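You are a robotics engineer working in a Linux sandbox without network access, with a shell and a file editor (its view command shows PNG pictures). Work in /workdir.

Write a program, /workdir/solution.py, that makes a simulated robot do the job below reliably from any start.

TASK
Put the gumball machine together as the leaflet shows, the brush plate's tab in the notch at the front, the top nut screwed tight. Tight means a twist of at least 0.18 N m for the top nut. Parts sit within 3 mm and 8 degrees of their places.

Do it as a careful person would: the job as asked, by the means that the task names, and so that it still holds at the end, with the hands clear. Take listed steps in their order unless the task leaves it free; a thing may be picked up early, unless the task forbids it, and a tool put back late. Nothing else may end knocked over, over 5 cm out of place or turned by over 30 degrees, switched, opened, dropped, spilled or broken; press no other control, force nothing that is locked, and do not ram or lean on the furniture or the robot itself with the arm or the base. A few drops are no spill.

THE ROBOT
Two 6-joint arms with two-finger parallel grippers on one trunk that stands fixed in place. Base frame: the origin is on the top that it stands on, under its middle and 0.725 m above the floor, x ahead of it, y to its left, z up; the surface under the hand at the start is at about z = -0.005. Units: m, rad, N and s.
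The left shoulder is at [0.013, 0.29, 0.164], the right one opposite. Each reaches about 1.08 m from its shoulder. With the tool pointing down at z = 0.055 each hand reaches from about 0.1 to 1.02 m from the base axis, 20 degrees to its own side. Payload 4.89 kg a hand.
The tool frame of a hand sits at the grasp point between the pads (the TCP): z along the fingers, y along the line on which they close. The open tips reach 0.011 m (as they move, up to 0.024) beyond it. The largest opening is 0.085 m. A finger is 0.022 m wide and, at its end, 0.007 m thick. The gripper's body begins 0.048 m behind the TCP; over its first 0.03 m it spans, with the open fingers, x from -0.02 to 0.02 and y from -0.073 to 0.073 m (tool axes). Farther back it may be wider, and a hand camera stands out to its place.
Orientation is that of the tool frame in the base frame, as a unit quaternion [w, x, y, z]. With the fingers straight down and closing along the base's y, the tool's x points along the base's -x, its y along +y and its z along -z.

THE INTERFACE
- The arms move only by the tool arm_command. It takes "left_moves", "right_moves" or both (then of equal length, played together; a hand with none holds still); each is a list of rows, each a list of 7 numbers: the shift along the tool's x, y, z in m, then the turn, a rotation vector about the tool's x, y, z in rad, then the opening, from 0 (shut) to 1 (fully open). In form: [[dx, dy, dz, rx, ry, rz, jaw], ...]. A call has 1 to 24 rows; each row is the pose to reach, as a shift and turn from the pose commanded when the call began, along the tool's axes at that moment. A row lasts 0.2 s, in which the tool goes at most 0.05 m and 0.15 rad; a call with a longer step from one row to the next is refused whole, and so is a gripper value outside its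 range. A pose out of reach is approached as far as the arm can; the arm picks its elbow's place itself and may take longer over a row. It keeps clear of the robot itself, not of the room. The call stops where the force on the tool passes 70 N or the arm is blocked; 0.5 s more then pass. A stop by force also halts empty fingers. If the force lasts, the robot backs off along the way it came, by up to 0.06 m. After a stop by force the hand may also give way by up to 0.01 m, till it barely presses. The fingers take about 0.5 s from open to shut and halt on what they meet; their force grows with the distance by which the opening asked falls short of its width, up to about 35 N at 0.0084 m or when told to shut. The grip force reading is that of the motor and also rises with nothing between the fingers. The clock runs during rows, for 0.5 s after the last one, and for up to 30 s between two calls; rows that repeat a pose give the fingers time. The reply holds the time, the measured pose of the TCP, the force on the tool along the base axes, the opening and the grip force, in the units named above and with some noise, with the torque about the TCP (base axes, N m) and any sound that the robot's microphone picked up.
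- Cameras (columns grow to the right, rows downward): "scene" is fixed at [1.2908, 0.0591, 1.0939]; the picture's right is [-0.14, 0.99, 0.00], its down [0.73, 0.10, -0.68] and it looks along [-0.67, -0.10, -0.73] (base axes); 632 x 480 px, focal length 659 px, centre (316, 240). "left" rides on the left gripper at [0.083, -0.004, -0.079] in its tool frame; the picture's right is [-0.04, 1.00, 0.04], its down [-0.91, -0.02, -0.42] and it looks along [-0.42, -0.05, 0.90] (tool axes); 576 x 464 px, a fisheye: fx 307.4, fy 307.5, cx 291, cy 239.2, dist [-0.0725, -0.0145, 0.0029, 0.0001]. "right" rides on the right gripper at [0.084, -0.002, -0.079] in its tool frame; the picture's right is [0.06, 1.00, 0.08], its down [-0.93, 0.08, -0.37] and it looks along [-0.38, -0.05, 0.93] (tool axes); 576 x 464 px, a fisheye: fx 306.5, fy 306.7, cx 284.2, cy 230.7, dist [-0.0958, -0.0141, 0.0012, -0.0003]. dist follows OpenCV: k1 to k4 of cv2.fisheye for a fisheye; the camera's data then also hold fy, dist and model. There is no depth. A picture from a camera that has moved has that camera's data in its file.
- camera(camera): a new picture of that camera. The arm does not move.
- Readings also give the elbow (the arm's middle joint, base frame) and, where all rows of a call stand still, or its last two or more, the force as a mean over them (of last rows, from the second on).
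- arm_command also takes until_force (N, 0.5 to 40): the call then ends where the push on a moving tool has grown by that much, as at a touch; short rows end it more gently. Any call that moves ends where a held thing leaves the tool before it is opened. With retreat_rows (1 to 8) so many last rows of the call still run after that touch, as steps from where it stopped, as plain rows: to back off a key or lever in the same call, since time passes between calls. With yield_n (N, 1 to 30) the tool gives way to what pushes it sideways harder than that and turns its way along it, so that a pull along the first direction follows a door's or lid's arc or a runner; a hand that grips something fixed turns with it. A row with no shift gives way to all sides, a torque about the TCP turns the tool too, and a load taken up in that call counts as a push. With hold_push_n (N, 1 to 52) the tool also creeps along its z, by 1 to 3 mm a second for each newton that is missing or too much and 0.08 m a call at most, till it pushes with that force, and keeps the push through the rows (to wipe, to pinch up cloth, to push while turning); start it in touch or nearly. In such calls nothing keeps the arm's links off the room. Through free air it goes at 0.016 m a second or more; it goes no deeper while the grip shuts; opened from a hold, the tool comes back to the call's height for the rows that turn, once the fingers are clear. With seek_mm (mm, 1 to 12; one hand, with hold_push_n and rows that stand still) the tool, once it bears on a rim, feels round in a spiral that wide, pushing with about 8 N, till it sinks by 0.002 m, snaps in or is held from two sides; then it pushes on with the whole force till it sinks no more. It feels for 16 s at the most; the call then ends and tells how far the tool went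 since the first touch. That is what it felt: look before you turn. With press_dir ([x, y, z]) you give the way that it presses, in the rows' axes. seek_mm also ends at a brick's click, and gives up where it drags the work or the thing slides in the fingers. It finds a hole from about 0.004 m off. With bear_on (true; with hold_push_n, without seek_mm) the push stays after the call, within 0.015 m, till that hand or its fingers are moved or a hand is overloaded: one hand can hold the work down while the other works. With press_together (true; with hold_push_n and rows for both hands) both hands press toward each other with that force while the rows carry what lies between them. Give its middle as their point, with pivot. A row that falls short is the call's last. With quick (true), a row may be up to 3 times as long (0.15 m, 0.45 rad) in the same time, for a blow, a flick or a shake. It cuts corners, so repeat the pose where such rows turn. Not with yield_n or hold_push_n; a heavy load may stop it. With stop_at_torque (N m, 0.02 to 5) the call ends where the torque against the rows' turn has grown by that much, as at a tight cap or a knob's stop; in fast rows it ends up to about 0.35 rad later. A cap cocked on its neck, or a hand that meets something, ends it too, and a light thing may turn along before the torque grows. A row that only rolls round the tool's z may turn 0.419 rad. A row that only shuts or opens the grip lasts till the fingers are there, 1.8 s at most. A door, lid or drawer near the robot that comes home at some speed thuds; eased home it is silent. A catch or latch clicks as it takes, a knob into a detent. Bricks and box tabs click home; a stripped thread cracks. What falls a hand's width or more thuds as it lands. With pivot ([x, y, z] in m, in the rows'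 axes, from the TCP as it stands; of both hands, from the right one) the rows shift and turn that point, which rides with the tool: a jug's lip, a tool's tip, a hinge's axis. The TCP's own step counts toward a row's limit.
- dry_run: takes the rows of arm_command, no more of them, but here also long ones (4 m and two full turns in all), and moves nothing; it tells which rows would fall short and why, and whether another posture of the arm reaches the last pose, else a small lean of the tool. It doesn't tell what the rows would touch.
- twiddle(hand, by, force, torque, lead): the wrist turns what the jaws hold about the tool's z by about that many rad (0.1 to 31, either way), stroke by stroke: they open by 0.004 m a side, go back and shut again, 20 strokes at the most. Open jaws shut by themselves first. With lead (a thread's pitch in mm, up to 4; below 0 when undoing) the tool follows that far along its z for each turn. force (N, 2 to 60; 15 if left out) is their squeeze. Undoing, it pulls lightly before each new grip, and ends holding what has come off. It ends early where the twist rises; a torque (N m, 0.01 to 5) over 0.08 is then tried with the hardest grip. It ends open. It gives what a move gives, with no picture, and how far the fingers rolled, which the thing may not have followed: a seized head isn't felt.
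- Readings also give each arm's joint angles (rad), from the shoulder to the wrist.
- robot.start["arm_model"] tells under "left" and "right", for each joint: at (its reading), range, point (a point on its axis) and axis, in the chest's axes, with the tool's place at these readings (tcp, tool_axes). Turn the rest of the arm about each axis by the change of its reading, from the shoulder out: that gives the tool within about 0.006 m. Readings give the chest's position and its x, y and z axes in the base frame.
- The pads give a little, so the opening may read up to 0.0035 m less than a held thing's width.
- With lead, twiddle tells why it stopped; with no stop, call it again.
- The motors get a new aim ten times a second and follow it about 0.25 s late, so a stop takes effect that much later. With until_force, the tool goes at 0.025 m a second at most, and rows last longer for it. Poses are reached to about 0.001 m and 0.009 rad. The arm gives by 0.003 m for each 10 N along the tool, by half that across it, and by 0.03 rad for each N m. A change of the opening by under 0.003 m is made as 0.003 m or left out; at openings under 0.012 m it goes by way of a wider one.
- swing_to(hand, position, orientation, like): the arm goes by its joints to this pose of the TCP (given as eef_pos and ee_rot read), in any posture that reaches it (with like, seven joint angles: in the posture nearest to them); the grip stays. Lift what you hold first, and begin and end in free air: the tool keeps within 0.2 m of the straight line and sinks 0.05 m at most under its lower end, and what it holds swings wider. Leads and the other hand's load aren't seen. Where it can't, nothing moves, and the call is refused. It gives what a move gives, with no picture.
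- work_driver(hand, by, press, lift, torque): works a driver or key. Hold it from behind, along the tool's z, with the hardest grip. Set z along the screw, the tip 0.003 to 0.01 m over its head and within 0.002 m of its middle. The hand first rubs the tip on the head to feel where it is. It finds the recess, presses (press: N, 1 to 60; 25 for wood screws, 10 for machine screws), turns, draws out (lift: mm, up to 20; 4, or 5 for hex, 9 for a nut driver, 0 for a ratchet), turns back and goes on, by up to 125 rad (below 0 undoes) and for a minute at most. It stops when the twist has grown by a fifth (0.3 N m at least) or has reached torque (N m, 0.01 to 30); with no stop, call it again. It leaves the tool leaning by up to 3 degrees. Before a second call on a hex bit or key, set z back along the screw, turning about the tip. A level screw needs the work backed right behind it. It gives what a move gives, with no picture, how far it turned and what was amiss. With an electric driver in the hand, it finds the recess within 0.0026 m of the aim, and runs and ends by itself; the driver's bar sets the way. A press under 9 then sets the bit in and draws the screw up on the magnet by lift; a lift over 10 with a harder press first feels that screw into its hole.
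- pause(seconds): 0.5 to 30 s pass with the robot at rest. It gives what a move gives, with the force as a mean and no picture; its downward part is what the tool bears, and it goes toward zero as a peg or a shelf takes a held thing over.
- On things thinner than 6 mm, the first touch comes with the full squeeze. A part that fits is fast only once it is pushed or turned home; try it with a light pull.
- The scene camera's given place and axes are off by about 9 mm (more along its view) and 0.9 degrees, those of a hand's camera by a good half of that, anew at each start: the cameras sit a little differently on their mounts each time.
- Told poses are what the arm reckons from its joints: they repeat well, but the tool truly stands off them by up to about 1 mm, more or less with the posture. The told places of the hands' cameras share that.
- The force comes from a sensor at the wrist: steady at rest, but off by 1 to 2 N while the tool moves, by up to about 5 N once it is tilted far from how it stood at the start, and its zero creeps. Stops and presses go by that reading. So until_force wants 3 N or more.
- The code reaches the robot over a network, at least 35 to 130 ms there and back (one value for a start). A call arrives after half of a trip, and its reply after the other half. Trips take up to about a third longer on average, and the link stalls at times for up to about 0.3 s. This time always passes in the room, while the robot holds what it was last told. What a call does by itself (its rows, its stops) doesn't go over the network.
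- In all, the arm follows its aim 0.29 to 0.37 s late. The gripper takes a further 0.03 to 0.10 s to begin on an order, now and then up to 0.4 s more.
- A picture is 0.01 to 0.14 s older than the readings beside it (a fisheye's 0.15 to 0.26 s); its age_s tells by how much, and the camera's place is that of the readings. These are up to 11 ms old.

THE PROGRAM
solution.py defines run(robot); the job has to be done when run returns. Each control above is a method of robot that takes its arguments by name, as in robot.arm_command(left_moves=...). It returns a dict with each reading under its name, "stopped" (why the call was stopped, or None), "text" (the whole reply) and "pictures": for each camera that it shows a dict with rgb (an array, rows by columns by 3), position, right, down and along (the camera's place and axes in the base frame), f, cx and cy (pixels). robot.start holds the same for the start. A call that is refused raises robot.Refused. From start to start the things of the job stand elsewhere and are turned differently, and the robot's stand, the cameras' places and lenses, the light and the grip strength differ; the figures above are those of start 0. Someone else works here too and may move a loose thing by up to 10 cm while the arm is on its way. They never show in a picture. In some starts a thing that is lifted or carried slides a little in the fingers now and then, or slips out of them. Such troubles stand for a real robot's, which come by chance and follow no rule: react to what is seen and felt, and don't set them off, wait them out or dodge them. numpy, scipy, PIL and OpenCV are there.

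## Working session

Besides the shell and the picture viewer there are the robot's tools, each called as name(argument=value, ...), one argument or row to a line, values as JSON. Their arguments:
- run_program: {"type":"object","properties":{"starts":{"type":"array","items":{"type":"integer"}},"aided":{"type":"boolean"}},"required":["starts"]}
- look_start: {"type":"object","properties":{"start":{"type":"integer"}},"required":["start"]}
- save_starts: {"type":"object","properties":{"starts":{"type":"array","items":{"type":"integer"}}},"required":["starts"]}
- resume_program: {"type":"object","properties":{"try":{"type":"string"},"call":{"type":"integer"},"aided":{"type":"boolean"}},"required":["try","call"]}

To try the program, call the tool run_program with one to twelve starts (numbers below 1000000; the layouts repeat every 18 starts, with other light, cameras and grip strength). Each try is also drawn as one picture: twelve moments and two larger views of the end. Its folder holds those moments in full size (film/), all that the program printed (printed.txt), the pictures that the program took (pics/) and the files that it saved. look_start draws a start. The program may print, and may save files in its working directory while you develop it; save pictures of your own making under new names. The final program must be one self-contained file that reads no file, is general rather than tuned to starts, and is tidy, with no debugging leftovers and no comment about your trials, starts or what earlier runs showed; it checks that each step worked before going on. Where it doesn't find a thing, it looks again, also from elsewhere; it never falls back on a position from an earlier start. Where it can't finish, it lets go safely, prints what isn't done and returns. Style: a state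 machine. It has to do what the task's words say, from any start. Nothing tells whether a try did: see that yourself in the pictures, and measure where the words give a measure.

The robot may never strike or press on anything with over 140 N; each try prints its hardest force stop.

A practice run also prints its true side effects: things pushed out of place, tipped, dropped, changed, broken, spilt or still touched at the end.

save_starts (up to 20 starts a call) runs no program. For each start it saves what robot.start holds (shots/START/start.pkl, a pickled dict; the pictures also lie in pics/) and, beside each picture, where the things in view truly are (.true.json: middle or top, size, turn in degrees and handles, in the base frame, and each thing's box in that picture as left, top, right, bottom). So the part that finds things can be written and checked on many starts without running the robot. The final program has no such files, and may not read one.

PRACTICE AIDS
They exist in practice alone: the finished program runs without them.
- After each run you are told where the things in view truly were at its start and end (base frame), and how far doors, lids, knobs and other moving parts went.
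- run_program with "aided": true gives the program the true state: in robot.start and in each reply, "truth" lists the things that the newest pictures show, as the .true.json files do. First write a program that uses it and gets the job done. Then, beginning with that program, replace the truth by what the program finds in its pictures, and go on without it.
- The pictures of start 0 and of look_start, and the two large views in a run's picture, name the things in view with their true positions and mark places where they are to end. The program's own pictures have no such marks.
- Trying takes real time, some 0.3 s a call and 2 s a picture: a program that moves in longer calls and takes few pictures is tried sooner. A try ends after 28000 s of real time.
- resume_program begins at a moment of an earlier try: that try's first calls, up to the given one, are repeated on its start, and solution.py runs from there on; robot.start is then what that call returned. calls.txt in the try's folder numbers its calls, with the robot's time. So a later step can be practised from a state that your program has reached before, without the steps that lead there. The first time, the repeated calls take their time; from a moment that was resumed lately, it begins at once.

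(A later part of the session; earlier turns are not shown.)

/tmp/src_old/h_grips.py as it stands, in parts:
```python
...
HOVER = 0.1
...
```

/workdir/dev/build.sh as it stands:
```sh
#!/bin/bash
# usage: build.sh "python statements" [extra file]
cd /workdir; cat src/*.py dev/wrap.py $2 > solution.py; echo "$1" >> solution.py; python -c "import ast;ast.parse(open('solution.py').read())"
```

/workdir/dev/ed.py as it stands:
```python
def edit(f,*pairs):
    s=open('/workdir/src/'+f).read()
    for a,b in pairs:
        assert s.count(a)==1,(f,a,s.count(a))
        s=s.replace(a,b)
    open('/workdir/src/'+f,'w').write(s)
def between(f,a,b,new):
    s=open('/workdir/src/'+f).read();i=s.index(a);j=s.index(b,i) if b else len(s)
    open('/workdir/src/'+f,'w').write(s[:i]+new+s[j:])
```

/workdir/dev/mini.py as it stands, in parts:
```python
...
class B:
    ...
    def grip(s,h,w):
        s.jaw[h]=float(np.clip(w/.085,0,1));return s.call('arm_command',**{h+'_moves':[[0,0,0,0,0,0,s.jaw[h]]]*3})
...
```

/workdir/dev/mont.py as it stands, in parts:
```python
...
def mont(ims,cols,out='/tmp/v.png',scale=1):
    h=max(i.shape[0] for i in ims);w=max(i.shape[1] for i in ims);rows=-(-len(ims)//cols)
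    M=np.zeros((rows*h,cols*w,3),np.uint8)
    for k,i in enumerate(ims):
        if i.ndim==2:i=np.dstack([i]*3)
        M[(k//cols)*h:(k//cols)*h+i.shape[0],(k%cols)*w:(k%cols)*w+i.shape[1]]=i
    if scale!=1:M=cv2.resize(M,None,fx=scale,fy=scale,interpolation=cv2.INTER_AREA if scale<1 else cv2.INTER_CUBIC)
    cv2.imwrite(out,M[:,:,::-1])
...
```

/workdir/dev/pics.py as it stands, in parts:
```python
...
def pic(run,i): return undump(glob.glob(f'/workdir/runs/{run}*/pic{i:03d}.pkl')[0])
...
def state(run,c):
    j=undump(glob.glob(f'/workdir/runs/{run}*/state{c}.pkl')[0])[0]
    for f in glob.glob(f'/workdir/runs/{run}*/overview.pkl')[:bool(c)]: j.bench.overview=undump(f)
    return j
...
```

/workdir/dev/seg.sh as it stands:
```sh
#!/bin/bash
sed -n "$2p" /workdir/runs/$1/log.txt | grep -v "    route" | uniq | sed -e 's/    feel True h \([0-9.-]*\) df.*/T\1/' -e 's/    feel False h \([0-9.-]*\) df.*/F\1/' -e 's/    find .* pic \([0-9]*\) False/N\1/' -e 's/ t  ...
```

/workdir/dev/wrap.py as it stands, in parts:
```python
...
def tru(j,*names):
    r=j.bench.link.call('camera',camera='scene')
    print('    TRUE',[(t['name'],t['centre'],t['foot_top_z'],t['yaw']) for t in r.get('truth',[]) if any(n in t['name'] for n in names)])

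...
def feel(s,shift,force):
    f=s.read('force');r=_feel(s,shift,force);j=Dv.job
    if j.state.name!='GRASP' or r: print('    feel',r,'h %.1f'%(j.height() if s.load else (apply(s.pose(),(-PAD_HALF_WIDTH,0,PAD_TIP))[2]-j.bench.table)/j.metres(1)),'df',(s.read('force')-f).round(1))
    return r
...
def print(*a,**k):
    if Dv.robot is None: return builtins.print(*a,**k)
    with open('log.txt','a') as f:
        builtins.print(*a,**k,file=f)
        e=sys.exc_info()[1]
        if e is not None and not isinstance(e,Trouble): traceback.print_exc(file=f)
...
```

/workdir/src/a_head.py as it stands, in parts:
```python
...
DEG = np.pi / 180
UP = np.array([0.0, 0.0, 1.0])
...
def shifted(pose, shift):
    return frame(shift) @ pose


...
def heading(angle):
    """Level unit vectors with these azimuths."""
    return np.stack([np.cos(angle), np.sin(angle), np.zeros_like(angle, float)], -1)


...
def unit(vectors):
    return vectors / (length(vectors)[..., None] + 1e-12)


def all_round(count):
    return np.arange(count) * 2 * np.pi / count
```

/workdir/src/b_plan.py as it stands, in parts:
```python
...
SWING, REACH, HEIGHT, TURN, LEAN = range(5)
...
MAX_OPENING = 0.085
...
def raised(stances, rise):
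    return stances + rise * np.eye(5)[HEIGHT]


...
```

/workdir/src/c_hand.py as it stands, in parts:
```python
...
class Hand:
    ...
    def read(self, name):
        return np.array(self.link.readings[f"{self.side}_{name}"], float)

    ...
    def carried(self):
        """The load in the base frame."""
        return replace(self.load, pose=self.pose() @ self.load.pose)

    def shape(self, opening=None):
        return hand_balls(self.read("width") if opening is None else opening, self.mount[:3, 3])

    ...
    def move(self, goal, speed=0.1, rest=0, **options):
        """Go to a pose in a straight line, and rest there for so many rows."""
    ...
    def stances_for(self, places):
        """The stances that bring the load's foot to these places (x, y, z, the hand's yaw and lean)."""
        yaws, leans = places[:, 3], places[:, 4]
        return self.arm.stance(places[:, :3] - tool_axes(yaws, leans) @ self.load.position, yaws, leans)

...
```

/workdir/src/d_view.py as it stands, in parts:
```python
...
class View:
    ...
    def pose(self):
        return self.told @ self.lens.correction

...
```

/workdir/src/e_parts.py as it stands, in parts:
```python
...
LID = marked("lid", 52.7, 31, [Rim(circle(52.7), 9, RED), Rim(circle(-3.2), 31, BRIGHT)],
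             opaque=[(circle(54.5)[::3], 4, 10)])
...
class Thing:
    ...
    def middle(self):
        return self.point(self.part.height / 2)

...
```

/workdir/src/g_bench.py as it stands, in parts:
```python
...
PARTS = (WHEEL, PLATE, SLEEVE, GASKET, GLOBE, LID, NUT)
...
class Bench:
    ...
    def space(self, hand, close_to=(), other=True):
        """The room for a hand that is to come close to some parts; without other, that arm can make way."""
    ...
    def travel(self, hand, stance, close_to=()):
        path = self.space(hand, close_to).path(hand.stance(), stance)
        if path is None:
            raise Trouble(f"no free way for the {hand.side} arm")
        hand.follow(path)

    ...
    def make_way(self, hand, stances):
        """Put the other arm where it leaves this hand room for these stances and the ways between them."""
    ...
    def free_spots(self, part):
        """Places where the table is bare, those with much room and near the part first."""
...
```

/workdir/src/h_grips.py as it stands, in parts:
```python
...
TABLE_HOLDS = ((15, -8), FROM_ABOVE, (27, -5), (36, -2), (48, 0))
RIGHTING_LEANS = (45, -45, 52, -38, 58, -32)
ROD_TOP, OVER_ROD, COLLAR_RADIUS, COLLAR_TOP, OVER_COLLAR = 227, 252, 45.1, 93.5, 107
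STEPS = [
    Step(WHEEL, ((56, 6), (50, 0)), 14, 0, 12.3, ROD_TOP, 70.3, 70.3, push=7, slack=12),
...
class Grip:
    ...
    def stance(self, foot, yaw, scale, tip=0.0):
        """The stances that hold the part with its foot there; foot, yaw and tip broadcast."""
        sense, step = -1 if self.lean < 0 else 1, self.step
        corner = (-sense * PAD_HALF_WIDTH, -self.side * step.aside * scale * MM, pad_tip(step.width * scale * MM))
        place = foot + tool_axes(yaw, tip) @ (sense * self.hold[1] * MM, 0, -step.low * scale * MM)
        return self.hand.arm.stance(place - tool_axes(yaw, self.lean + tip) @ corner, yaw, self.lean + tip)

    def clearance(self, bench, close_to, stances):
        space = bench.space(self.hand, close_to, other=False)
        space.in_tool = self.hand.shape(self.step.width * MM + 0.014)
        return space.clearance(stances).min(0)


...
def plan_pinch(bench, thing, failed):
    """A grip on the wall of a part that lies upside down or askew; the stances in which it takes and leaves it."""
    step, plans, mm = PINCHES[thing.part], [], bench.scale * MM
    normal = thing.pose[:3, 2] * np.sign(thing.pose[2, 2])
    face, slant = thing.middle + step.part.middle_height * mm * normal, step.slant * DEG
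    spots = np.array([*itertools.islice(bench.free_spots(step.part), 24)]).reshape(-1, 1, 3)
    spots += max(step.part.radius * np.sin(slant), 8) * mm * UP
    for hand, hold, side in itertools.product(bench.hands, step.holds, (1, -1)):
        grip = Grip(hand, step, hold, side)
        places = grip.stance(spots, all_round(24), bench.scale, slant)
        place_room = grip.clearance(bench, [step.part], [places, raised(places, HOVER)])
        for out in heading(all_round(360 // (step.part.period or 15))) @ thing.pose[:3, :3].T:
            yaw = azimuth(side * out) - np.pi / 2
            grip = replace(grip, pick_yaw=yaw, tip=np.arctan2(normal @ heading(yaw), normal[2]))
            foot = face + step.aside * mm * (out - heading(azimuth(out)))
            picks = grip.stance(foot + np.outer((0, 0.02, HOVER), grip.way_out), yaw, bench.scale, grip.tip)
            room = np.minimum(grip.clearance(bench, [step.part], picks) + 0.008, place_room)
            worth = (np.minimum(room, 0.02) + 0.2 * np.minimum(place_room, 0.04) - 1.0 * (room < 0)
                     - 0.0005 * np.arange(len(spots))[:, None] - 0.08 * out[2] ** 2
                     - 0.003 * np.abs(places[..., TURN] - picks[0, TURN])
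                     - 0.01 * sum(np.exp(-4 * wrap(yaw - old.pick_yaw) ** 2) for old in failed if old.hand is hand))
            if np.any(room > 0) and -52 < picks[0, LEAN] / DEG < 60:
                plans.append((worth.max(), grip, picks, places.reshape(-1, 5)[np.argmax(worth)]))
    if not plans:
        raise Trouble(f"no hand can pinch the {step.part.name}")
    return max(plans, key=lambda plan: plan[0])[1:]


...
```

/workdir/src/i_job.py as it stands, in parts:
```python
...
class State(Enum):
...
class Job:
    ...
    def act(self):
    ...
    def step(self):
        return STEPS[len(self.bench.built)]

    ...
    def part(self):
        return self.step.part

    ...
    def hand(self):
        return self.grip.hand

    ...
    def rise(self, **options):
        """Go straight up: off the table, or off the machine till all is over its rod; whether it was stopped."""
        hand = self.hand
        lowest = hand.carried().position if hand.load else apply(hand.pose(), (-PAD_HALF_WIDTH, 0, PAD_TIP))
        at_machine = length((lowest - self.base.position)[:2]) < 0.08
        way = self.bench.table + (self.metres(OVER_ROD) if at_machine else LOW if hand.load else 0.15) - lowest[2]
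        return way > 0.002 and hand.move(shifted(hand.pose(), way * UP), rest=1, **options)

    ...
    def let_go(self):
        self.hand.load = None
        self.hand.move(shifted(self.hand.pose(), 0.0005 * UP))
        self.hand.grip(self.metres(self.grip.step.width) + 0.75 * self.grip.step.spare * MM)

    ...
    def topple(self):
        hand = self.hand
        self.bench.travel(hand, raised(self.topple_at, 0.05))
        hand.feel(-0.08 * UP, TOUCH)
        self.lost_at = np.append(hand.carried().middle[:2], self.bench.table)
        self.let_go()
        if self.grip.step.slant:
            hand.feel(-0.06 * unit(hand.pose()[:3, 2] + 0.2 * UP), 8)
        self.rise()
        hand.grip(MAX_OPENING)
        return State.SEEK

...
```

```bash
cd /workdir && cat > /tmp/e1.py <<'EOF'
exec(open('/workdir/dev/ed.py').read())
edit('h_grips.py',
("""        places = grip.stance(spots, all_round(24), bench.scale, slant)
        place_room = grip.clearance(bench, [step.part], [places, raised(places, HOVER)])
        for out in""","""        places, exits = (grip.stance(spots + back * heading(all_round(24)), all_round(24), bench.scale, slant)
                         for back in (0, BACK_OFF * np.sin(slant)))
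        place_room = grip.clearance(bench, [step.part], [places, raised(places, HOVER), exits, raised(exits, 0.15)])
        for out in"""),
("""RIGHTING_LEANS = (45, -45, 52, -38, 58, -32)
""","""RIGHTING_LEANS = (45, -45, 52, -38, 58, -32)
BACK_OFF = 0.06         # m, by which the fingers draw out from under a part that leans on them
"""))
edit('i_job.py',
("hand.feel(-0.06 * unit(","hand.feel(-BACK_OFF * unit("),
("""            self.let_go()
            hand.move(shifted(hand.pose(), 0.03 * self.grip.way_out))
            self.rise()
            hand.grip(MAX_OPENING)
""","""            self.let_go()
            with contextlib.suppress(Trouble):
                hand.move(shifted(hand.pose(), 0.03 * self.grip.way_out))
                self.rise()
            hand.grip(MAX_OPENING)
"""))
EOF
python /tmp/e1.py && grep -n "top nut\|TIPPED\|DROP" runs/048_start227/log.txt | head; cat dev/p_over.py; dev/build.sh "Dv.resume=('048_start227',82);Dv.stop=(0,'APPROACH')"
```

```text
25:DROPPED candy wheel call 82 pic 23 from 103: off 134 az 145 z 19 tilt 156
71:DROPPED brush plate call 160 pic 45 from 14: off 46 az 8 z 113 tilt 111
84:DROPPED gasket call 185 pic 51 from 84: off 163 az -156 z 6 tilt 180
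def until(j,*S):
    while j.state.name not in S+('DONE','FINISH'): j.state=j.act()
    return j.state.name in S
def probe(j):
    j.state=j.act();rng=np.random.default_rng(int(j.bench.scale*1e6));b=j.bench
    for part in OVER:
        b.built=list(PARTS[:PARTS.index(part)]);j.state=State.CHOOSE;j.setbacks=0;j.failed=[]
        if not until(j,'AIM'): continue
        h=j.hand
        for _ in range(50):
            d=rng.uniform(0.005,0.115);P=shifted(h.pose(),d*heading(rng.uniform(0,7)))
            if b.space(h).clearance(np.linspace(h.stance(),h.arm.stance_of(P),6)[1:]).min()>0.01: break
        with contextlib.suppress(Trouble): h.move(P)
        j.lost_at=np.append(h.carried().middle[:2],b.table);h.load=None;h.grip(j.metres(j.step.width)+.012);h.grip(MAX_OPENING)
        j.state=State.SEEK
        with contextlib.suppress(Trouble): b.check_base(j.step.seat+part.middle_height)
        r=b.link.call('camera',camera='scene')
        for t in r.get('truth',[]):
            if t['name']==NM.get(part.name,part.name):
                o=apply(inverse(j.base.sized),t['centre'])*1e3;print('DROPPED',part.name,'call',Dv.calls,'pic',Dv.pics-1,'from %.0f: off %.0f az %.0f z %.0f tilt %s'%(d*1e3,length(o[:2]),azimuth(o)/DEG,o[2],t['tilt']))
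        sv=Dv.stop;Dv.stop=(len(b.built),'SEEK');j.act();Dv.stop=sv
```

resume_program(
  try="048_start227",
  call=82,
  aided=true,
)

```text
start 227: the program ran to its end; ended at 316 s after 36 calls; force stops 0; side effects: none; picture: runs/053_start227/film.png
truly, at the start (base frame, m): candy wheel middle [0.785, -0.389, 0.013], turned 82.0 degrees; brush plate middle [0.716, -0.132, 0.007], turned 140.0 degrees; rod sleeve middle [0.678, -0.449, 0.041], turned -48.0 degrees; gasket middle [0.583, -0.579, 0.002], turned -88.0 degrees; globe middle [0.623, 0.093, 0.06], turned 6.0 degrees; gumball machine lid middle [0.539, -0.447, 0.015], turned 3.0 degrees; top nut middle [0.619, -0.14, 0.011], turned 78.0 degrees; gumball machine base middle [0.598, -0.25, 0.121], turned 89.0 degrees; thumb nut middle [0.502, 0.285, 0.012], turned 11.0 degrees; scrap tray middle [0.679, 0.296, 0.011], turned 81.0 degrees; leaflet middle [0.288, -0.438, 0.133], turned 94.0 degrees; thumb nut middle [0.493, 0.355, 0.012], turned 18.0 degrees
truly, at the end (base frame, m): candy wheel middle [0.326, -0.009, 0.013], turned -7.0 degrees; brush plate middle [0.716, -0.132, 0.007], turned 140.0 degrees; rod sleeve middle [0.678, -0.449, 0.041], turned -48.0 degrees; gasket middle [0.583, -0.579, 0.002], turned -88.0 degrees; globe middle [0.623, 0.093, 0.06], turned 6.0 degrees; gumball machine lid middle [0.539, -0.447, 0.015], turned 3.0 degrees; top nut middle [0.679, -0.152, 0.011], turned 175.0 degrees; thumb nut middle [0.502, 0.285, 0.012], turned 11.0 degrees; gumball machine base middle [0.598, -0.25, 0.121], turned 89.0 degrees; thumb nut middle [0.493, 0.355, 0.012], turned 18.0 degrees
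```

```bash
cd /workdir && dev/seg.sh 053_start227 1,200; dev/build.sh "Dv.resume=('048_start229',55);Dv.stop=(0,'APPROACH')"
```

```text
[call 82] 0 SEEK
    fit base pic 25 agree 0.73 seen 2.00 shift [ 0.3 -0.2  0. ] yaw -0.2 true-est [0. 1. 1.] tall -0 yaw 0
    find candy wheel pic 25 ('0.91', 180, array([ 0.4903, -0.1797,  0.0135]), array([ 0.178 ,  0.3654, -0.9137]), 'true-est [1. 1. 1.] tall +46 yaw 57
    find candy wheel pic 27 ('0.97', 180, array([ 0.4896, -0.1796,  0.0135]), array([ 0.1794,  0.365 , -0.9136]), 'true-est [1. 1. 1.] tall +46 yaw 57
[call 92] 0 CHOOSE
    grip left (50, 0) 0 yaws 242 89 room 30 
[call 92] 0 PINCH
F37.9 
[call 100] 0 TOPPLE
T34.6 F30.1 
[call 108] 0 SEEK
    fit base pic 29 agree 0.74 seen 2.00 shift [-0.6  0.1  0. ] yaw -0.2 true-est [1. 1. 1.] tall -0 yaw 1
    find candy wheel pic 29 ('0.93', 0.0, array([ 0.3247, -0.0085,  0.0112]), array([0., 0., 1.]), 'true-est [ 1. -1.  2.] tall -1 yaw 0')
    find candy wheel pic 31 ('1.00', 0.0, array([ 0.326 , -0.0094,  0.0112]), array([0., 0., 1.]), 'true-est [-0.  0.  2.] tall -1 yaw 0')
[call 118] 0 CHOOSE
    grip left (56, 6) 0 yaws 338 433 room 43 
[call 118] 0 APPROACH
```

resume_program(
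  try="048_start229",
  call=55,
  aided=true,
)

```text
start 229: the program ran to its end; ended at 241 s after 36 calls; force stops 0; side effects: none; picture: runs/054_start229/film.png
truly, at the start (base frame, m): candy wheel middle [0.84, -0.054, 0.011], turned -133.0 degrees; brush plate middle [0.806, 0.057, 0.006], turned -89.0 degrees; rod sleeve middle [0.821, -0.338, 0.037], turned 127.0 degrees; gasket middle [0.727, -0.433, 0.001], turned 24.0 degrees; globe middle [0.634, 0.244, 0.055], turned 49.0 degrees; gumball machine lid middle [0.613, -0.285, 0.013], turned -1.0 degrees; top nut middle [0.642, 0.066, 0.009], turned 135.0 degrees; leaflet middle [0.403, -0.401, 0.132], turned 92.0 degrees; thumb nut middle [0.438, 0.446, 0.011], turned 8.0 degrees; gumball machine base middle [0.653, -0.078, 0.111], turned 82.0 degrees; scrap tray middle [0.653, 0.456, 0.009], turned 71.0 degrees; thumb nut middle [0.449, 0.501, 0.011], turned -36.0 degrees
truly, at the end (base frame, m): candy wheel middle [0.372, -0.125, 0.011], turned 150.0 degrees; brush plate middle [0.806, 0.057, 0.006], turned -89.0 degrees; rod sleeve middle [0.821, -0.338, 0.037], turned 127.0 degrees; gasket middle [0.727, -0.433, 0.001], turned 24.0 degrees; globe middle [0.634, 0.244, 0.055], turned 49.0 degrees; gumball machine lid middle [0.613, -0.285, 0.013], turned -1.0 degrees; top nut middle [0.642, 0.066, 0.009], turned 135.0 degrees; gumball machine base middle [0.653, -0.078, 0.111], turned 82.0 degrees; leaflet middle [0.402, -0.402, 0.132], turned 92.0 degrees
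```

```bash
cd /workdir && dev/seg.sh 054_start229 1,200; dev/build.sh "Dv.resume=('048_start225',104);Dv.stop=(3,'APPROACH')"
```

```text
[call 55] 0 SEEK
    fit base pic 20 agree 0.86 seen 2.00 shift [0.2 0.3 0. ] yaw 0.0 true-est [-0. -0. -0.] tall +0 yaw 1
N20 
    find candy wheel pic 21 ('0.91', 180, array([ 0.541 , -0.3335,  0.0133]), array([ 0.3276, -0.2531, -0.9103]), 'true-est [-1. -1. -1.] tall +42 yaw
    find candy wheel pic 23 ('0.95', 180, array([ 0.5408, -0.3344,  0.0133]), array([ 0.3419, -0.2458, -0.907 ]), 'true-est [-1.  0. -1.] tall +42 yaw
[call 67] 0 CHOOSE
    grip left (50, 0) 0 yaws 85 59 room 20 
[call 67] 0 PINCH
F29.7 
[call 74] 0 TOPPLE
T35.9 F32.0 
[call 83] 0 SEEK
    fit base pic 25 agree 0.85 seen 2.00 shift [0.7 0.1 0. ] yaw 0.9 true-est [-1. -1. -0.] tall +0 yaw 0
    find candy wheel pic 25 ('0.97', 0.0, array([ 0.3735, -0.1247,  0.0112]), array([0., 0., 1.]), 'true-est [-1. -0. -0.] tall +1 yaw 0')
    find candy wheel pic 27 ('0.99', 0.0, array([ 0.3718, -0.1245,  0.0112]), array([0., 0., 1.]), 'true-est [ 0. -0. -0.] tall +1 yaw 0')
[call 91] 0 CHOOSE
    grip left (56, 6) 0 yaws 397 449 room 30 
[call 91] 0 APPROACH
```

resume_program(
  try="048_start225",
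  call=104,
  aided=true,
)

```text
start 225: the program ran to its end; ended at 321 s after 34 calls; force stops 0; side effects: gum brush was dropped, not set down; gum wheel was dropped, not set down; picture: runs/055_start225/film.png
truly, at the start (base frame, m): candy wheel middle [0.321, -0.019, 0.006], turned -38.0 degrees; brush plate middle [0.539, -0.08, 0.0], turned 128.0 degrees; rod sleeve middle [0.531, -0.503, 0.035], turned 107.0 degrees; gasket middle [0.701, -0.483, -0.005], turned 106.0 degrees; globe middle [0.203, 0.046, 0.054], turned 154.0 degrees; gumball machine lid middle [0.552, -0.335, 0.008], turned -60.0 degrees; top nut middle [0.26, -0.27, 0.004], turned 37.0 degrees; leaflet middle [0.394, -0.552, 0.118], turned 133.0 degrees; gumball machine base middle [0.408, -0.214, 0.115], turned 140.0 degrees
truly, at the end (base frame, m): candy wheel middle [0.189, -0.383, 0.006], turned -151.0 degrees; brush plate middle [0.397, -0.249, 0.084], turned -146.0 degrees; rod sleeve middle [0.531, -0.503, 0.035], turned 107.0 degrees; gasket middle [0.484, 0.009, -0.005], turned 176.0 degrees; globe middle [0.203, 0.046, 0.054], turned 154.0 degrees; gumball machine lid middle [0.552, -0.335, 0.008], turned -60.0 degrees; top nut middle [0.26, -0.27, 0.004], turned 37.0 degrees; gumball machine base middle [0.408, -0.214, 0.115], turned 140.0 degrees; leaflet middle [0.394, -0.554, 0.118], turned 134.0 degrees
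```

```bash
cd /workdir && dev/seg.sh 055_start225 1,200; dev/build.sh "Dv.resume=('048_start230',137);Dv.stop=(3,'APPROACH')"
```

```text
[call 104] 3 SEEK
    fit base pic 32 agree 0.63 seen 1.92 shift [-0.5  0.2  0. ] yaw 0.8 true-est [ 1.  0. -1.] tall +0 yaw -1
N32 
[call 109] 3 PINCH
F109.0 
[call 118] 3 TOPPLE
T-10.2 
[call 125] 3 SEEK
    fit base pic 34 agree 0.71 seen 2.00 shift [ 0.7 -0.2  0. ] yaw -0.8 true-est [-0.  0. -1.] tall +0 yaw 0
N34 
    find gasket pic 35 ('1.00', 0.0, array([ 0.4845,  0.0085, -0.0041]), array([0., 0., 1.]), 'true-est [-1.  0. -1.] tall -0')
    find gasket pic 37 ('0.90', 0.0, array([ 0.4839,  0.009 , -0.0041]), array([0., 0., 1.]), 'true-est [ 0.  0. -1.] tall -0')
[call 138] 3 CHOOSE
    grip right (56, 2) -1 yaws 38 375 room 55 
[call 138] 3 APPROACH
```

resume_program(
  try="048_start230",
  call=137,
  aided=true,
)

```text
start 230: the program ran to its end; ended at 433 s after 48 calls; force stops 0; side effects: gum brush on the floor; gum brush was dropped, not set down; gum wheel was dropped, not set down; picture: runs/056_start230/film.png
truly, at the start (base frame, m): candy wheel middle [0.132, -0.277, 0.008], turned 150.0 degrees; brush plate middle [0.231, -0.104, 0.002], turned 4.0 degrees; rod sleeve middle [0.258, -0.392, 0.037], turned 134.0 degrees; gasket middle [0.413, -0.405, -0.003], turned 110.0 degrees; globe middle [0.175, 0.106, 0.056], turned 54.0 degrees; gumball machine lid middle [0.565, -0.251, 0.01], turned -44.0 degrees; top nut middle [0.149, -0.125, 0.006], turned 37.0 degrees; leaflet middle [0.272, -0.649, 0.132], turned 132.0 degrees; gumball machine base middle [0.321, -0.209, 0.118], turned 130.0 degrees
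truly, at the end (base frame, m): candy wheel middle [0.409, -0.406, 0.008], turned 50.0 degrees; brush plate middle [1.229, 0.107, -0.713], turned 88.0 degrees; rod sleeve middle [0.258, -0.392, 0.037], turned 134.0 degrees; gasket middle [0.488, -0.048, -0.003], turned 141.0 degrees; globe middle [0.175, 0.106, 0.056], turned 54.0 degrees; gumball machine lid middle [0.565, -0.251, 0.01], turned -44.0 degrees; top nut middle [0.149, -0.125, 0.006], turned 37.0 degrees; gumball machine base middle [0.321, -0.209, 0.118], turned 130.0 degrees
```

```bash
cd /workdir && dev/seg.sh 056_start230 1,200
```

```text
[call 137] 3 SEEK
    fit base pic 40 agree 0.77 seen 1.86 shift [0.  0.2 0. ] yaw -0.1 true-est [-1. -0.  2.] tall -1 yaw 1
N40 
[call 142] 3 PINCH
T71.8 
PINCH: the fingers met something on their way to the gasket
[call 149] 3 RECOVER
[call 154] 3 SEEK
    fit base pic 42 agree 0.75 seen 2.00 shift [0.5 0.1 0. ] yaw -0.2 true-est [-2. -0.  2.] tall -1 yaw 1
N42 
[call 160] 3 PINCH
F75.7 
[call 168] 3 TOPPLE
T10.9 
[call 175] 3 SEEK
    fit base pic 44 agree 0.79 seen 2.00 shift [-0.2 -0.3  0. ] yaw 0.4 true-est [-1. -0.  2.] tall -1 yaw 0
    find gasket pic 44 ('1.00', 0.0, array([ 0.4882, -0.0483, -0.0051]), array([0., 0., 1.]), 'true-est [-0.  0.  2.] tall -0')
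    find gasket pic 46 ('0.91', 0.0, array([ 0.4883, -0.0485, -0.0051]), array([0., 0., 1.]), 'true-est [-0.  1.  2.] tall -0')
[call 185] 3 CHOOSE
    grip right (56, 2) 1 yaws 52 52 room 55 
[call 185] 3 APPROACH
```

```bash
cd /workdir && dev/build.sh "Dv.resume=('048_start229',104);Dv.stop=(3,'APPROACH')"
```

```text
(no output)
```

resume_program(
  try="048_start229",
  call=104,
  aided=true,
)

```text
start 229: the program ran to its end; ended at 591 s after 159 calls; force stops 0; side effects: none; picture: runs/057_start229/film.png
truly, at the start (base frame, m): candy wheel middle [0.84, -0.054, 0.011], turned -133.0 degrees; brush plate middle [0.806, 0.057, 0.006], turned -89.0 degrees; rod sleeve middle [0.821, -0.338, 0.037], turned 127.0 degrees; gasket middle [0.727, -0.433, 0.001], turned 24.0 degrees; globe middle [0.634, 0.244, 0.055], turned 49.0 degrees; gumball machine lid middle [0.613, -0.285, 0.013], turned -1.0 degrees; top nut middle [0.642, 0.066, 0.009], turned 135.0 degrees; leaflet middle [0.403, -0.401, 0.132], turned 92.0 degrees; thumb nut middle [0.438, 0.446, 0.011], turned 8.0 degrees; gumball machine base middle [0.653, -0.078, 0.111], turned 82.0 degrees; scrap tray middle [0.653, 0.456, 0.009], turned 71.0 degrees; thumb nut middle [0.449, 0.501, 0.011], turned -36.0 degrees
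truly, at the end (base frame, m): candy wheel middle [0.54, -0.334, 0.012], turned -106.0 degrees; brush plate middle [0.808, 0.058, 0.006], turned -86.0 degrees; rod sleeve middle [0.821, -0.338, 0.037], turned 127.0 degrees; gasket middle [-0.011, 0.179, 0.001], turned -165.0 degrees; globe middle [0.634, 0.244, 0.055], turned 49.0 degrees; gumball machine lid middle [0.613, -0.285, 0.013], turned -1.0 degrees; top nut middle [0.642, 0.066, 0.009], turned 135.0 degrees; leaflet middle [0.402, -0.402, 0.132], turned 92.0 degrees
```

```bash
cd /workdir && dev/seg.sh 057_start229 1,200; dev/build.sh "Dv.resume=('048_start216',105);Dv.stop=(3,'APPROACH')"
```

```text
[call 104] 3 SEEK
    fit base pic 32 agree 0.83 seen 2.00 shift [-0.1  0.1  0. ] yaw 0.5 true-est [-1. -1. -0.] tall +0 yaw -0
N32 N33 N34 N35 N36 N37 N38 N39 N40 N41 N42 N43 N44 N45 N46 N47 
SEEK: not found: gasket
[call 142] 3 RECOVER
[call 142] 3 SEEK
    fit base pic 49 agree 0.83 seen 2.00 shift [-0.1  0.1  0. ] yaw -0.4 true-est [-1. -1. -0.] tall +0 yaw 0
N49 N50 N51 N52 N53 N54 N55 N56 N57 N58 N59 N60 N61 N62 N63 N64 
SEEK: not found: gasket
[call 182] 3 RECOVER
[call 182] 3 SEEK
    fit base pic 66 agree 0.85 seen 2.00 shift [-0.6 -0.2  0. ] yaw 0.3 true-est [-0. -1. -0.] tall +0 yaw -0
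N66 N67 N68 N69 N70 N71 N72 N73 N74 N75 N76 N77 N78 N79 N80 N81 
SEEK: not found: gasket
[call 221] 3 RECOVER
[call 221] 3 SEEK
    fit base pic 83 agree 0.87 seen 2.00 shift [0.6 0.2 0. ] yaw 0.2 true-est [-1. -1. -0.] tall +0 yaw -0
N83 N84 N85 N86 N87 N88 N89 N90 N91 N92 N93 N94 N95 N96 N97 N98 
SEEK: not found: gasket
[call 261] 3 RECOVER
[call 261] 3 SEEK
[call 261] 3 FINISH
not fitted: gasket, globe, lid, top nut
```

resume_program(
  try="048_start216",
  call=105,
  aided=true,
)

```text
start 216: the program ran to its end; ended at 299 s after 28 calls; force stops 0; side effects: none; picture: runs/058_start216/film.png
truly, at the start (base frame, m): candy wheel middle [0.52, -0.192, 0.009], turned 179.0 degrees; brush plate middle [0.373, 0.004, 0.003], turned 74.0 degrees; rod sleeve middle [0.24, -0.238, 0.036], turned -81.0 degrees; gasket middle [0.639, -0.306, -0.001], turned -49.0 degrees; globe middle [0.166, 0.175, 0.053], turned -151.0 degrees; gumball machine lid middle [0.489, -0.347, 0.011], turned -23.0 degrees; top nut middle [0.21, -0.124, 0.007], turned 105.0 degrees; leaflet middle [0.356, -0.508, 0.123], turned 146.0 degrees; gumball machine base middle [0.324, -0.137, 0.111], turned -175.0 degrees
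truly, at the end (base frame, m): candy wheel middle [0.146, 0.096, 0.031], turned -174.0 degrees; brush plate middle [0.05, -0.27, 0.001], turned -85.0 degrees; rod sleeve middle [0.24, -0.238, 0.036], turned -81.0 degrees; gasket middle [0.538, -0.028, -0.001], turned -7.0 degrees; globe middle [0.165, 0.178, 0.053], turned -152.0 degrees; gumball machine lid middle [0.489, -0.347, 0.011], turned -23.0 degrees; top nut middle [0.21, -0.124, 0.007], turned 105.0 degrees; gumball machine base middle [0.324, -0.137, 0.111], turned -175.0 degrees; scrap tray middle [-0.124, 0.207, 0.006], turned 142.0 degrees; thumb nut middle [-0.186, 0.091, 0.008], turned 42.0 degrees; thumb nut middle [-0.223, 0.131, 0.008], turned 89.0 degrees
```

```bash
cd /workdir && dev/seg.sh 058_start216 1,200; ls runs/046_start201 runs/047_start201 | head -30; grep -n "SEEK\|AIM:" runs/047_start201/log.txt | head; grep -n "UPTURNED\|HANGING\|FALLEN" -B1 -A3 src/e_parts.py
```

```text
[call 105] 3 SEEK
    fit base pic 32 agree 0.86 seen 2.00 shift [-0.1  0.2  0. ] yaw 0.0 true-est [-1.  0.  2.] tall -1 yaw -0
N32 
[call 109] 3 PINCH
F8.6 
[call 117] 3 TOPPLE
T-0.4 
[call 123] 3 SEEK
    fit base pic 34 agree 0.87 seen 2.00 shift [ 0.1 -0.3  0. ] yaw -0.1 true-est [-1.  1.  2.] tall -1 yaw -0
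N34 
    find gasket pic 35 ('1.00', 0.0, array([ 0.5398, -0.0286, -0.0029]), array([0., 0., 1.]), 'true-est [-2.  1.  2.] tall -1')
    find gasket pic 37 ('1.00', 0.0, array([ 0.5395, -0.0289, -0.0029]), array([0., 0., 1.]), 'true-est [-1.  1.  2.] tall -1')
[call 133] 3 CHOOSE
    grip right (56, 2) 1 yaws 22 22 room 35 
[call 133] 3 APPROACH

runs/046_start201:
calls.txt
film
film.png
pics
printed.txt
solution.py

runs/047_start201:
calls.txt
film
film.png
log.txt
overview.pkl
pic000.pkl
pic001.pkl
pic002.pkl
pic003.pkl
pic004.pkl
pic005.pkl
pic006.pkl
pic007.pkl
pic008.pkl
pic009.pkl
pic010.pkl
pic011.pkl
pic012.pkl
pic013.pkl
pic014.pkl
pic015.pkl
215-                 Ball(10, 12, 20, NOT_GREEN), period=360, tip=90, lying=12)
216:UPTURNED_NUT = Part("top nut", 12, 23.6, [Rim(circle(7.4), 0, ANY), Rim(circle(-3), 0, BRIGHT)],
217-                    Rim(circle(11.3), 12.6, NOT_GREEN), tip=180, lying=11.8)
218:UPTURNED_WHEEL = Part("candy wheel", 41.3, 27.2, [*wheel_face(0), Rim(circle(-3.3), 0, BRIGHT)],
219-                      Rim(circle(40.5), 25, WHITE), period=120, tip=180, lying=14.5, droop=24)
220:UPTURNED_LID = Part("lid", 52.7, 31, [Rim(circle(52.7), 0, RED)], Rim(circle(52), 30, RED), tip=180, lying=17, droop=26)
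221:HANGING_GASKET = replace(GASKET)
222:FALLEN = {WHEEL: [UPTURNED_WHEEL], SLEEVE: [LYING_SLEEVE], GLOBE: [LYING_GLOBE], LID: [UPTURNED_LID],
223:          NUT: [LYING_NUT, UPTURNED_NUT]}
224-
225-
226-def may_move(shifts=(), turns=(), growth=0.0):
```

```bash
cd /workdir && cat > dev/p_flip.py <<'EOF'
def until(j,*S):
    while j.state.name not in S+('DONE','FINISH'): j.state=j.act()
    return j.state.name in S
def probe(j):
    j.state=j.act();b=j.bench;part=LID
    b.built=list(PARTS[:PARTS.index(part)]);j.state=State.CHOOSE;j.setbacks=0;j.failed=[]
    if not until(j,'CARRY'): return
    h=j.hand;b.things[part]=h.carried();spots=np.array([*itertools.islice(b.free_spots(part),30)]);b.things.pop(part)
    lean=h.stance()[LEAN]-112*DEG
    P=np.array([(*(s+0.065*UP),y,lean) for s in spots for y in all_round(24)]);S=h.stances_for(P)
    sp=b.space(h,other=False);sp.in_tool=h.shape();c=np.minimum(sp.clearance([raised(S,0.02),raised(S,0.15)]).min(0),0.03)-0.002*abs(S[:,TURN]-h.stance()[TURN])
    s=S[np.argmax(c)];print('room',c.max())
    b.make_way(h,[s]);b.travel(h,raised(s,0.12));h.move(h.arm.pose(raised(s,0.02)))
    j.lost_at=np.append(h.carried().middle[:2],b.table);h.load=None;h.grip(0.04);h.move(shifted(h.pose(),-0.05*h.pose()[:3,2]));j.rise();h.grip(MAX_OPENING)
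    print('TIPPED',part.name);tru(j,'lid');j.state=State.SEEK;j.setbacks=4;j.failed=[]
    until(j,'APPROACH')
EOF
dev/build.sh "" dev/p_flip.py
```

```text
(no output)
```

run_program(
  starts=[219,222,227],
  aided=true,
)

```text
start 219: the program ran to its end; ended at 428 s after 186 calls; force stops 0; side effects: none; picture: runs/059_start219/film.png
truly, at the start (base frame, m): candy wheel middle [0.448, -0.024, 0.009], turned 105.0 degrees; brush plate middle [0.268, -0.093, 0.004], turned 116.0 degrees; rod sleeve middle [0.361, -0.319, 0.036], turned 82.0 degrees; gasket middle [0.667, -0.366, -0.001], turned -10.0 degrees; globe middle [0.151, 0.087, 0.054], turned 31.0 degrees; gumball machine lid middle [0.563, -0.269, 0.011], turned 130.0 degrees; top nut middle [0.141, -0.203, 0.007], turned -49.0 degrees; leaflet middle [0.329, -0.608, 0.121], turned 141.0 degrees; gumball machine base middle [0.366, -0.188, 0.112], turned 162.0 degrees
truly, at the end (base frame, m):

start 222: the program ran to its end; ended at 521 s after 209 calls; force stops 0; side effects: none; picture: runs/059_start222/film.png
truly, at the start (base frame, m): candy wheel middle [0.766, -0.24, 0.008], turned 168.0 degrees; brush plate middle [0.643, 0.028, 0.003], turned -16.0 degrees; rod sleeve middle [0.778, -0.092, 0.034], turned 170.0 degrees; gasket middle [0.573, -0.559, -0.002], turned 88.0 degrees; globe middle [0.666, 0.158, 0.052], turned -12.0 degrees; gumball machine lid middle [0.606, -0.377, 0.01], turned 14.0 degrees; top nut middle [0.443, -0.095, 0.006], turned 174.0 degrees; gumball machine base middle [0.623, -0.177, 0.108], turned 103.0 degrees; leaflet middle [0.291, -0.401, 0.123], turned 91.0 degrees; thumb nut middle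 [0.512, 0.372, 0.008], turned -56.0 degrees; scrap tray middle [0.664, 0.387, 0.006], turned 75.0 degrees; thumb nut middle [0.523, 0.438, 0.008], turned 44.0 degrees
truly, at the end (base frame, m): candy wheel middle [0.766, -0.24, 0.008], turned 168.0 degrees; brush plate middle [0.643, 0.028, 0.003], turned -16.0 degrees; rod sleeve middle [0.778, -0.092, 0.034], turned 170.0 degrees; gasket middle [0.573, -0.559, -0.002], turned 88.0 degrees; globe middle [0.666, 0.158, 0.052], turned -12.0 degrees; gumball machine lid middle [0.286, 0.038, 0.01], turned 150.0 degrees; top nut middle [0.443, -0.095, 0.006], turned 174.0 degrees; gumball machine base middle [0.623, -0.177, 0.108], turned 103.0 degrees; folded ski top middle [-0.437, -0.425, 0.033], turned 86.0 degrees; leaflet middle [0.291, -0.401, 0.123], turned 91.0 degrees; folded ski top middle [-0.432, -0.431, 0.007], turned 83.0 degrees

start 227: the program ran to its end; ended at 116 s after 47 calls; force stops 0; side effects: gum lid is still touched; picture: runs/059_start227/film.png
truly, at the start (base frame, m): candy wheel middle [0.785, -0.389, 0.013], turned 82.0 degrees; brush plate middle [0.716, -0.132, 0.007], turned 140.0 degrees; rod sleeve middle [0.678, -0.449, 0.041], turned -48.0 degrees; gasket middle [0.583, -0.579, 0.002], turned -88.0 degrees; globe middle [0.623, 0.093, 0.06], turned 6.0 degrees; gumball machine lid middle [0.539, -0.447, 0.015], turned 3.0 degrees; top nut middle [0.619, -0.14, 0.011], turned 78.0 degrees; gumball machine base middle [0.598, -0.25, 0.121], turned 89.0 degrees; thumb nut middle [0.502, 0.285, 0.012], turned 11.0 degrees; scrap tray middle [0.679, 0.296, 0.011], turned 81.0 degrees; leaflet middle [0.288, -0.438, 0.133], turned 94.0 degrees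; thumb nut middle [0.493, 0.355, 0.012], turned 18.0 degrees
truly, at the end (base frame, m): candy wheel middle [0.785, -0.389, 0.013], turned 82.0 degrees; brush plate middle [0.716, -0.132, 0.007], turned 140.0 degrees; rod sleeve middle [0.678, -0.449, 0.041], turned -48.0 degrees; gasket middle [0.583, -0.579, 0.002], turned -88.0 degrees; globe middle [0.623, 0.093, 0.06], turned 6.0 degrees; gumball machine lid middle [0.539, -0.448, 0.055], turned 1.0 degrees; top nut middle [0.619, -0.14, 0.011], turned 78.0 degrees; gumball machine base middle [0.598, -0.25, 0.121], turned 89.0 degrees; leaflet middle [0.288, -0.438, 0.133], turned 94.0 degrees
Traceback (most recent call last):
  File "solution.py", line 2505, in run
    try: (probe if 'probe' in globals() else Job.run)(Dv.job)
         ~~~~~~~~~~~~~~~~~~~~~~~~~~~~~~~~~~~~~~~~~~~~^^^^^^^^
  File "solution.py", line 2582, in probe
    b.make_way(h,[s]);b.travel(h,raised(s,0.12));h.move(h.arm.pose(raised(s,0.02)))
                      ~~~~~~~~^^^^^^^^^^^^^^^^^^
  File "solution.py", line 1432, in travel
    raise Trouble(f"no free way for the {hand.side} arm")
<run_path>.Trouble: no free way for the right arm
```

```bash
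cd /workdir && for s in 219 222 227; do dev/seg.sh 059_start$s 8,200; done
```

```text
    fit lid pic 15 agree 1.00 seen 0.68 shift [-0.5  0.6  0. ] yaw 0.0 true-est [-0.  0.  0.] tall -0
    SLID pic 16 agree 0.63 free 0.67 slide [-1.2  0.3 -1.4] turn [ 0.  0. -0.] true-est [-1. -0.  1.] tall +3
room 0.02680555281457184
TIPPED lid
    TRUE []
[call 52] 5 SEEK
    fit base pic 18 agree 0.88 seen 2.00 shift [-0.4 -0.4  0. ] yaw 0.3 
    find lid pic 18 ('0.77', 180, array([ 0.5778, -0.1197,  0.0123]), array([-0.0911,  0.0109, -0.9958]), '')
N20 N21 N22 N23 N24 N25 N26 N27 N28 N29 N30 N31 N32 N33 N34 N35 
SEEK: not found: lid
[call 97] 5 RECOVER
[call 97] 5 SEEK
    fit base pic 37 agree 0.86 seen 2.00 shift [0.4 0.5 0. ] yaw 0.5 
    find lid pic 37 ('0.70', 180, array([ 0.5794, -0.1203,  0.0123]), array([-0.0638, -0.0999, -0.9929]), '')
N39 N40 N41 N42 N43 N44 N45 N46 N47 N48 N49 N50 N51 N52 N53 N54 
SEEK: not found: lid
[call 143] 5 RECOVER
[call 143] 5 SEEK
    fit base pic 56 agree 0.86 seen 2.00 shift [-1.4 -1.4  0. ] yaw -0.2 
    find lid pic 56 ('0.69', 180, array([ 0.5785, -0.1214,  0.0123]), array([-0.003 , -0.1549, -0.9879]), '')
N58 N59 N60 N61 N62 N63 N64 N65 N66 N67 N68 N69 N70 N71 N72 N73 
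SEEK: not found: lid

    fit lid pic 15 agree 0.81 seen 0.77 shift [ 0.2 -0.3  0. ] yaw 0.0 true-est [1. 0. 2.] tall -0
    hold pic 16 agree 0.83 free 0.88 slide [-0.5  0.4 -0.7] turn [0.2 0.6 0.1] true-est [-0. -0.  2.] tall +1
room 0.02419492953645247
TIPPED lid
    TRUE [('gumball machine lid', [0.284, 0.042, 0.01], [-0.006, 0.025], 151.0)]
[call 53] 5 SEEK
    fit base pic 18 agree 0.88 seen 2.00 shift [-0.2  0.   0. ] yaw -0.2 true-est [-1. -1.  2.] tall -2 yaw -1
N18 
    find lid pic 19 ('0.53', 180, array([0.2875, 0.0453, 0.0092]), array([ 0.0184,  0.0546, -0.9983]), 'true-est [-4. -3.  1.] tall -0')
    find lid pic 21 ('0.58', 180, array([0.2826, 0.0436, 0.0092]), array([-0.0268,  0.1551, -0.9875]), 'true-est [ 1. -2.  1.] tall -0')
[call 69] 5 CHOOSE
    grip right (35, -1) 0 yaws 38 90 room 35 
[call 69] 5 PINCH
F48.1 
PINCH: the fingers did not close on the lid
[call 77] 5 RECOVER
[call 82] 5 SEEK
    fit base pic 23 agree 0.85 seen 2.00 shift [ 0.1 -0.5  0. ] yaw -0.2 
N23 
    find lid pic 24 ('0.68', 180, array([0.2889, 0.0387, 0.0092]), array([ 0.057 ,  0.0117, -0.9983]), '')
N26 N27 N28 N29 N30 N31 N32 N33 N34 N35 N36 N37 N38 N39 N40 N41 
SEEK: not found: lid
[call 133] 5 RECOVER
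[call 133] 5 SEEK
    fit base pic 43 agree 0.88 seen 2.00 shift [0.3 0.1 0. ] yaw -0.4 
    find lid pic 43 ('0.71', 180, array([0.2887, 0.0385, 0.0092]), array([ 0.016 ,  0.062 , -0.9979]), '')
    find lid pic 45 ('0.57', 180, array([0.2852, 0.0407, 0.0092]), array([ 0.1304,  0.1354, -0.9822]), '')
[call 145] 5 CHOOSE
    grip left (-47, 0) 1 yaws -30 0 room 0 
[call 145] 5 PINCH
F42.3 
PINCH: the fingers did not close on the lid
[call 153] 5 RECOVER
[call 158] 5 SEEK
    fit base pic 47 agree 0.88 seen 2.00 shift [ 0.3 -0.1  0. ] yaw 0.6 true-est [-1. -1.  2.] tall -2 yaw -1
N47 
    find lid pic 48 ('0.57', 180, array([0.2891, 0.0404, 0.0092]), array([ 0.0201,  0.0472, -0.9987]), 'true-est [-3. -2.  1.] tall -0')
N50 N51 N52 N53 N54 N55 N56 N57 N58 N59 N60 N61 N62 N63 N64 N65 
SEEK: not found: lid
[call 209] 5 RECOVER
[call 209] 5 SEEK

    fit lid pic 15 agree 0.77 seen 0.83 shift [-0.1 -0.3  0. ] yaw 0.0 true-est [-1. -0.  1.] tall +0
    hold pic 16 agree 0.75 free 1.00 slide [-0.5 -0.   0.1] turn [0. 0. 0.] true-est [-1.  0.  1.] tall +0
room -0.08063671550180815
```

```bash
cd /workdir && cat > /tmp/t.py <<'EOF'
exec(open('/workdir/dev/pics.py').read())
mont([pic('059_start219',i)['view'].rgb for i in (18,19,20)]+[pic('059_start222',i)['view'].rgb for i in (20,21,26)],3,scale=.9)
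EOF
rm -f /tmp/v.png; python /tmp/t.py; grep -A8 -E '^--- (76|77) ' runs/059_start222/replies.txt | cut -c1-200; grep -A20 -E '^--- (77|153) ' runs/059_start222/replies.txt | grep width
```

```text
--- 76 arm_command {'until_force': 4}
time: 197.8
left_eef_pos: [0.3018, 0.0891, 0.0509]
left_ee_rot: [0.341, 0.246, 0.903, -0.091]
left_force: [1.3, 1.1, 0.8]
left_moment: [-0.1, 0.2, -0.17]
left_width: 0.0156
left_grasp_force: 0.0
left_joint angles: [0.661, 0.379, 0.0, 2.754, 3.848, 1.66, 0.098]
--
--- 77 arm_command {}
time: 199.1
left_eef_pos: [0.3023, 0.0896, 0.0506]
left_ee_rot: [0.341, 0.242, 0.904, -0.09]
left_force: [1.2, 0.5, 0.8]
left_mean force: [1.16, 0.7, 0.75]
left_moment: [-0.04, 0.19, -0.13]
left_width: 0.0
left_grasp_force: 23.4
left_width: 0.0
right_width: 0.0849
left_width: 0.0
right_width: 0.0849
```

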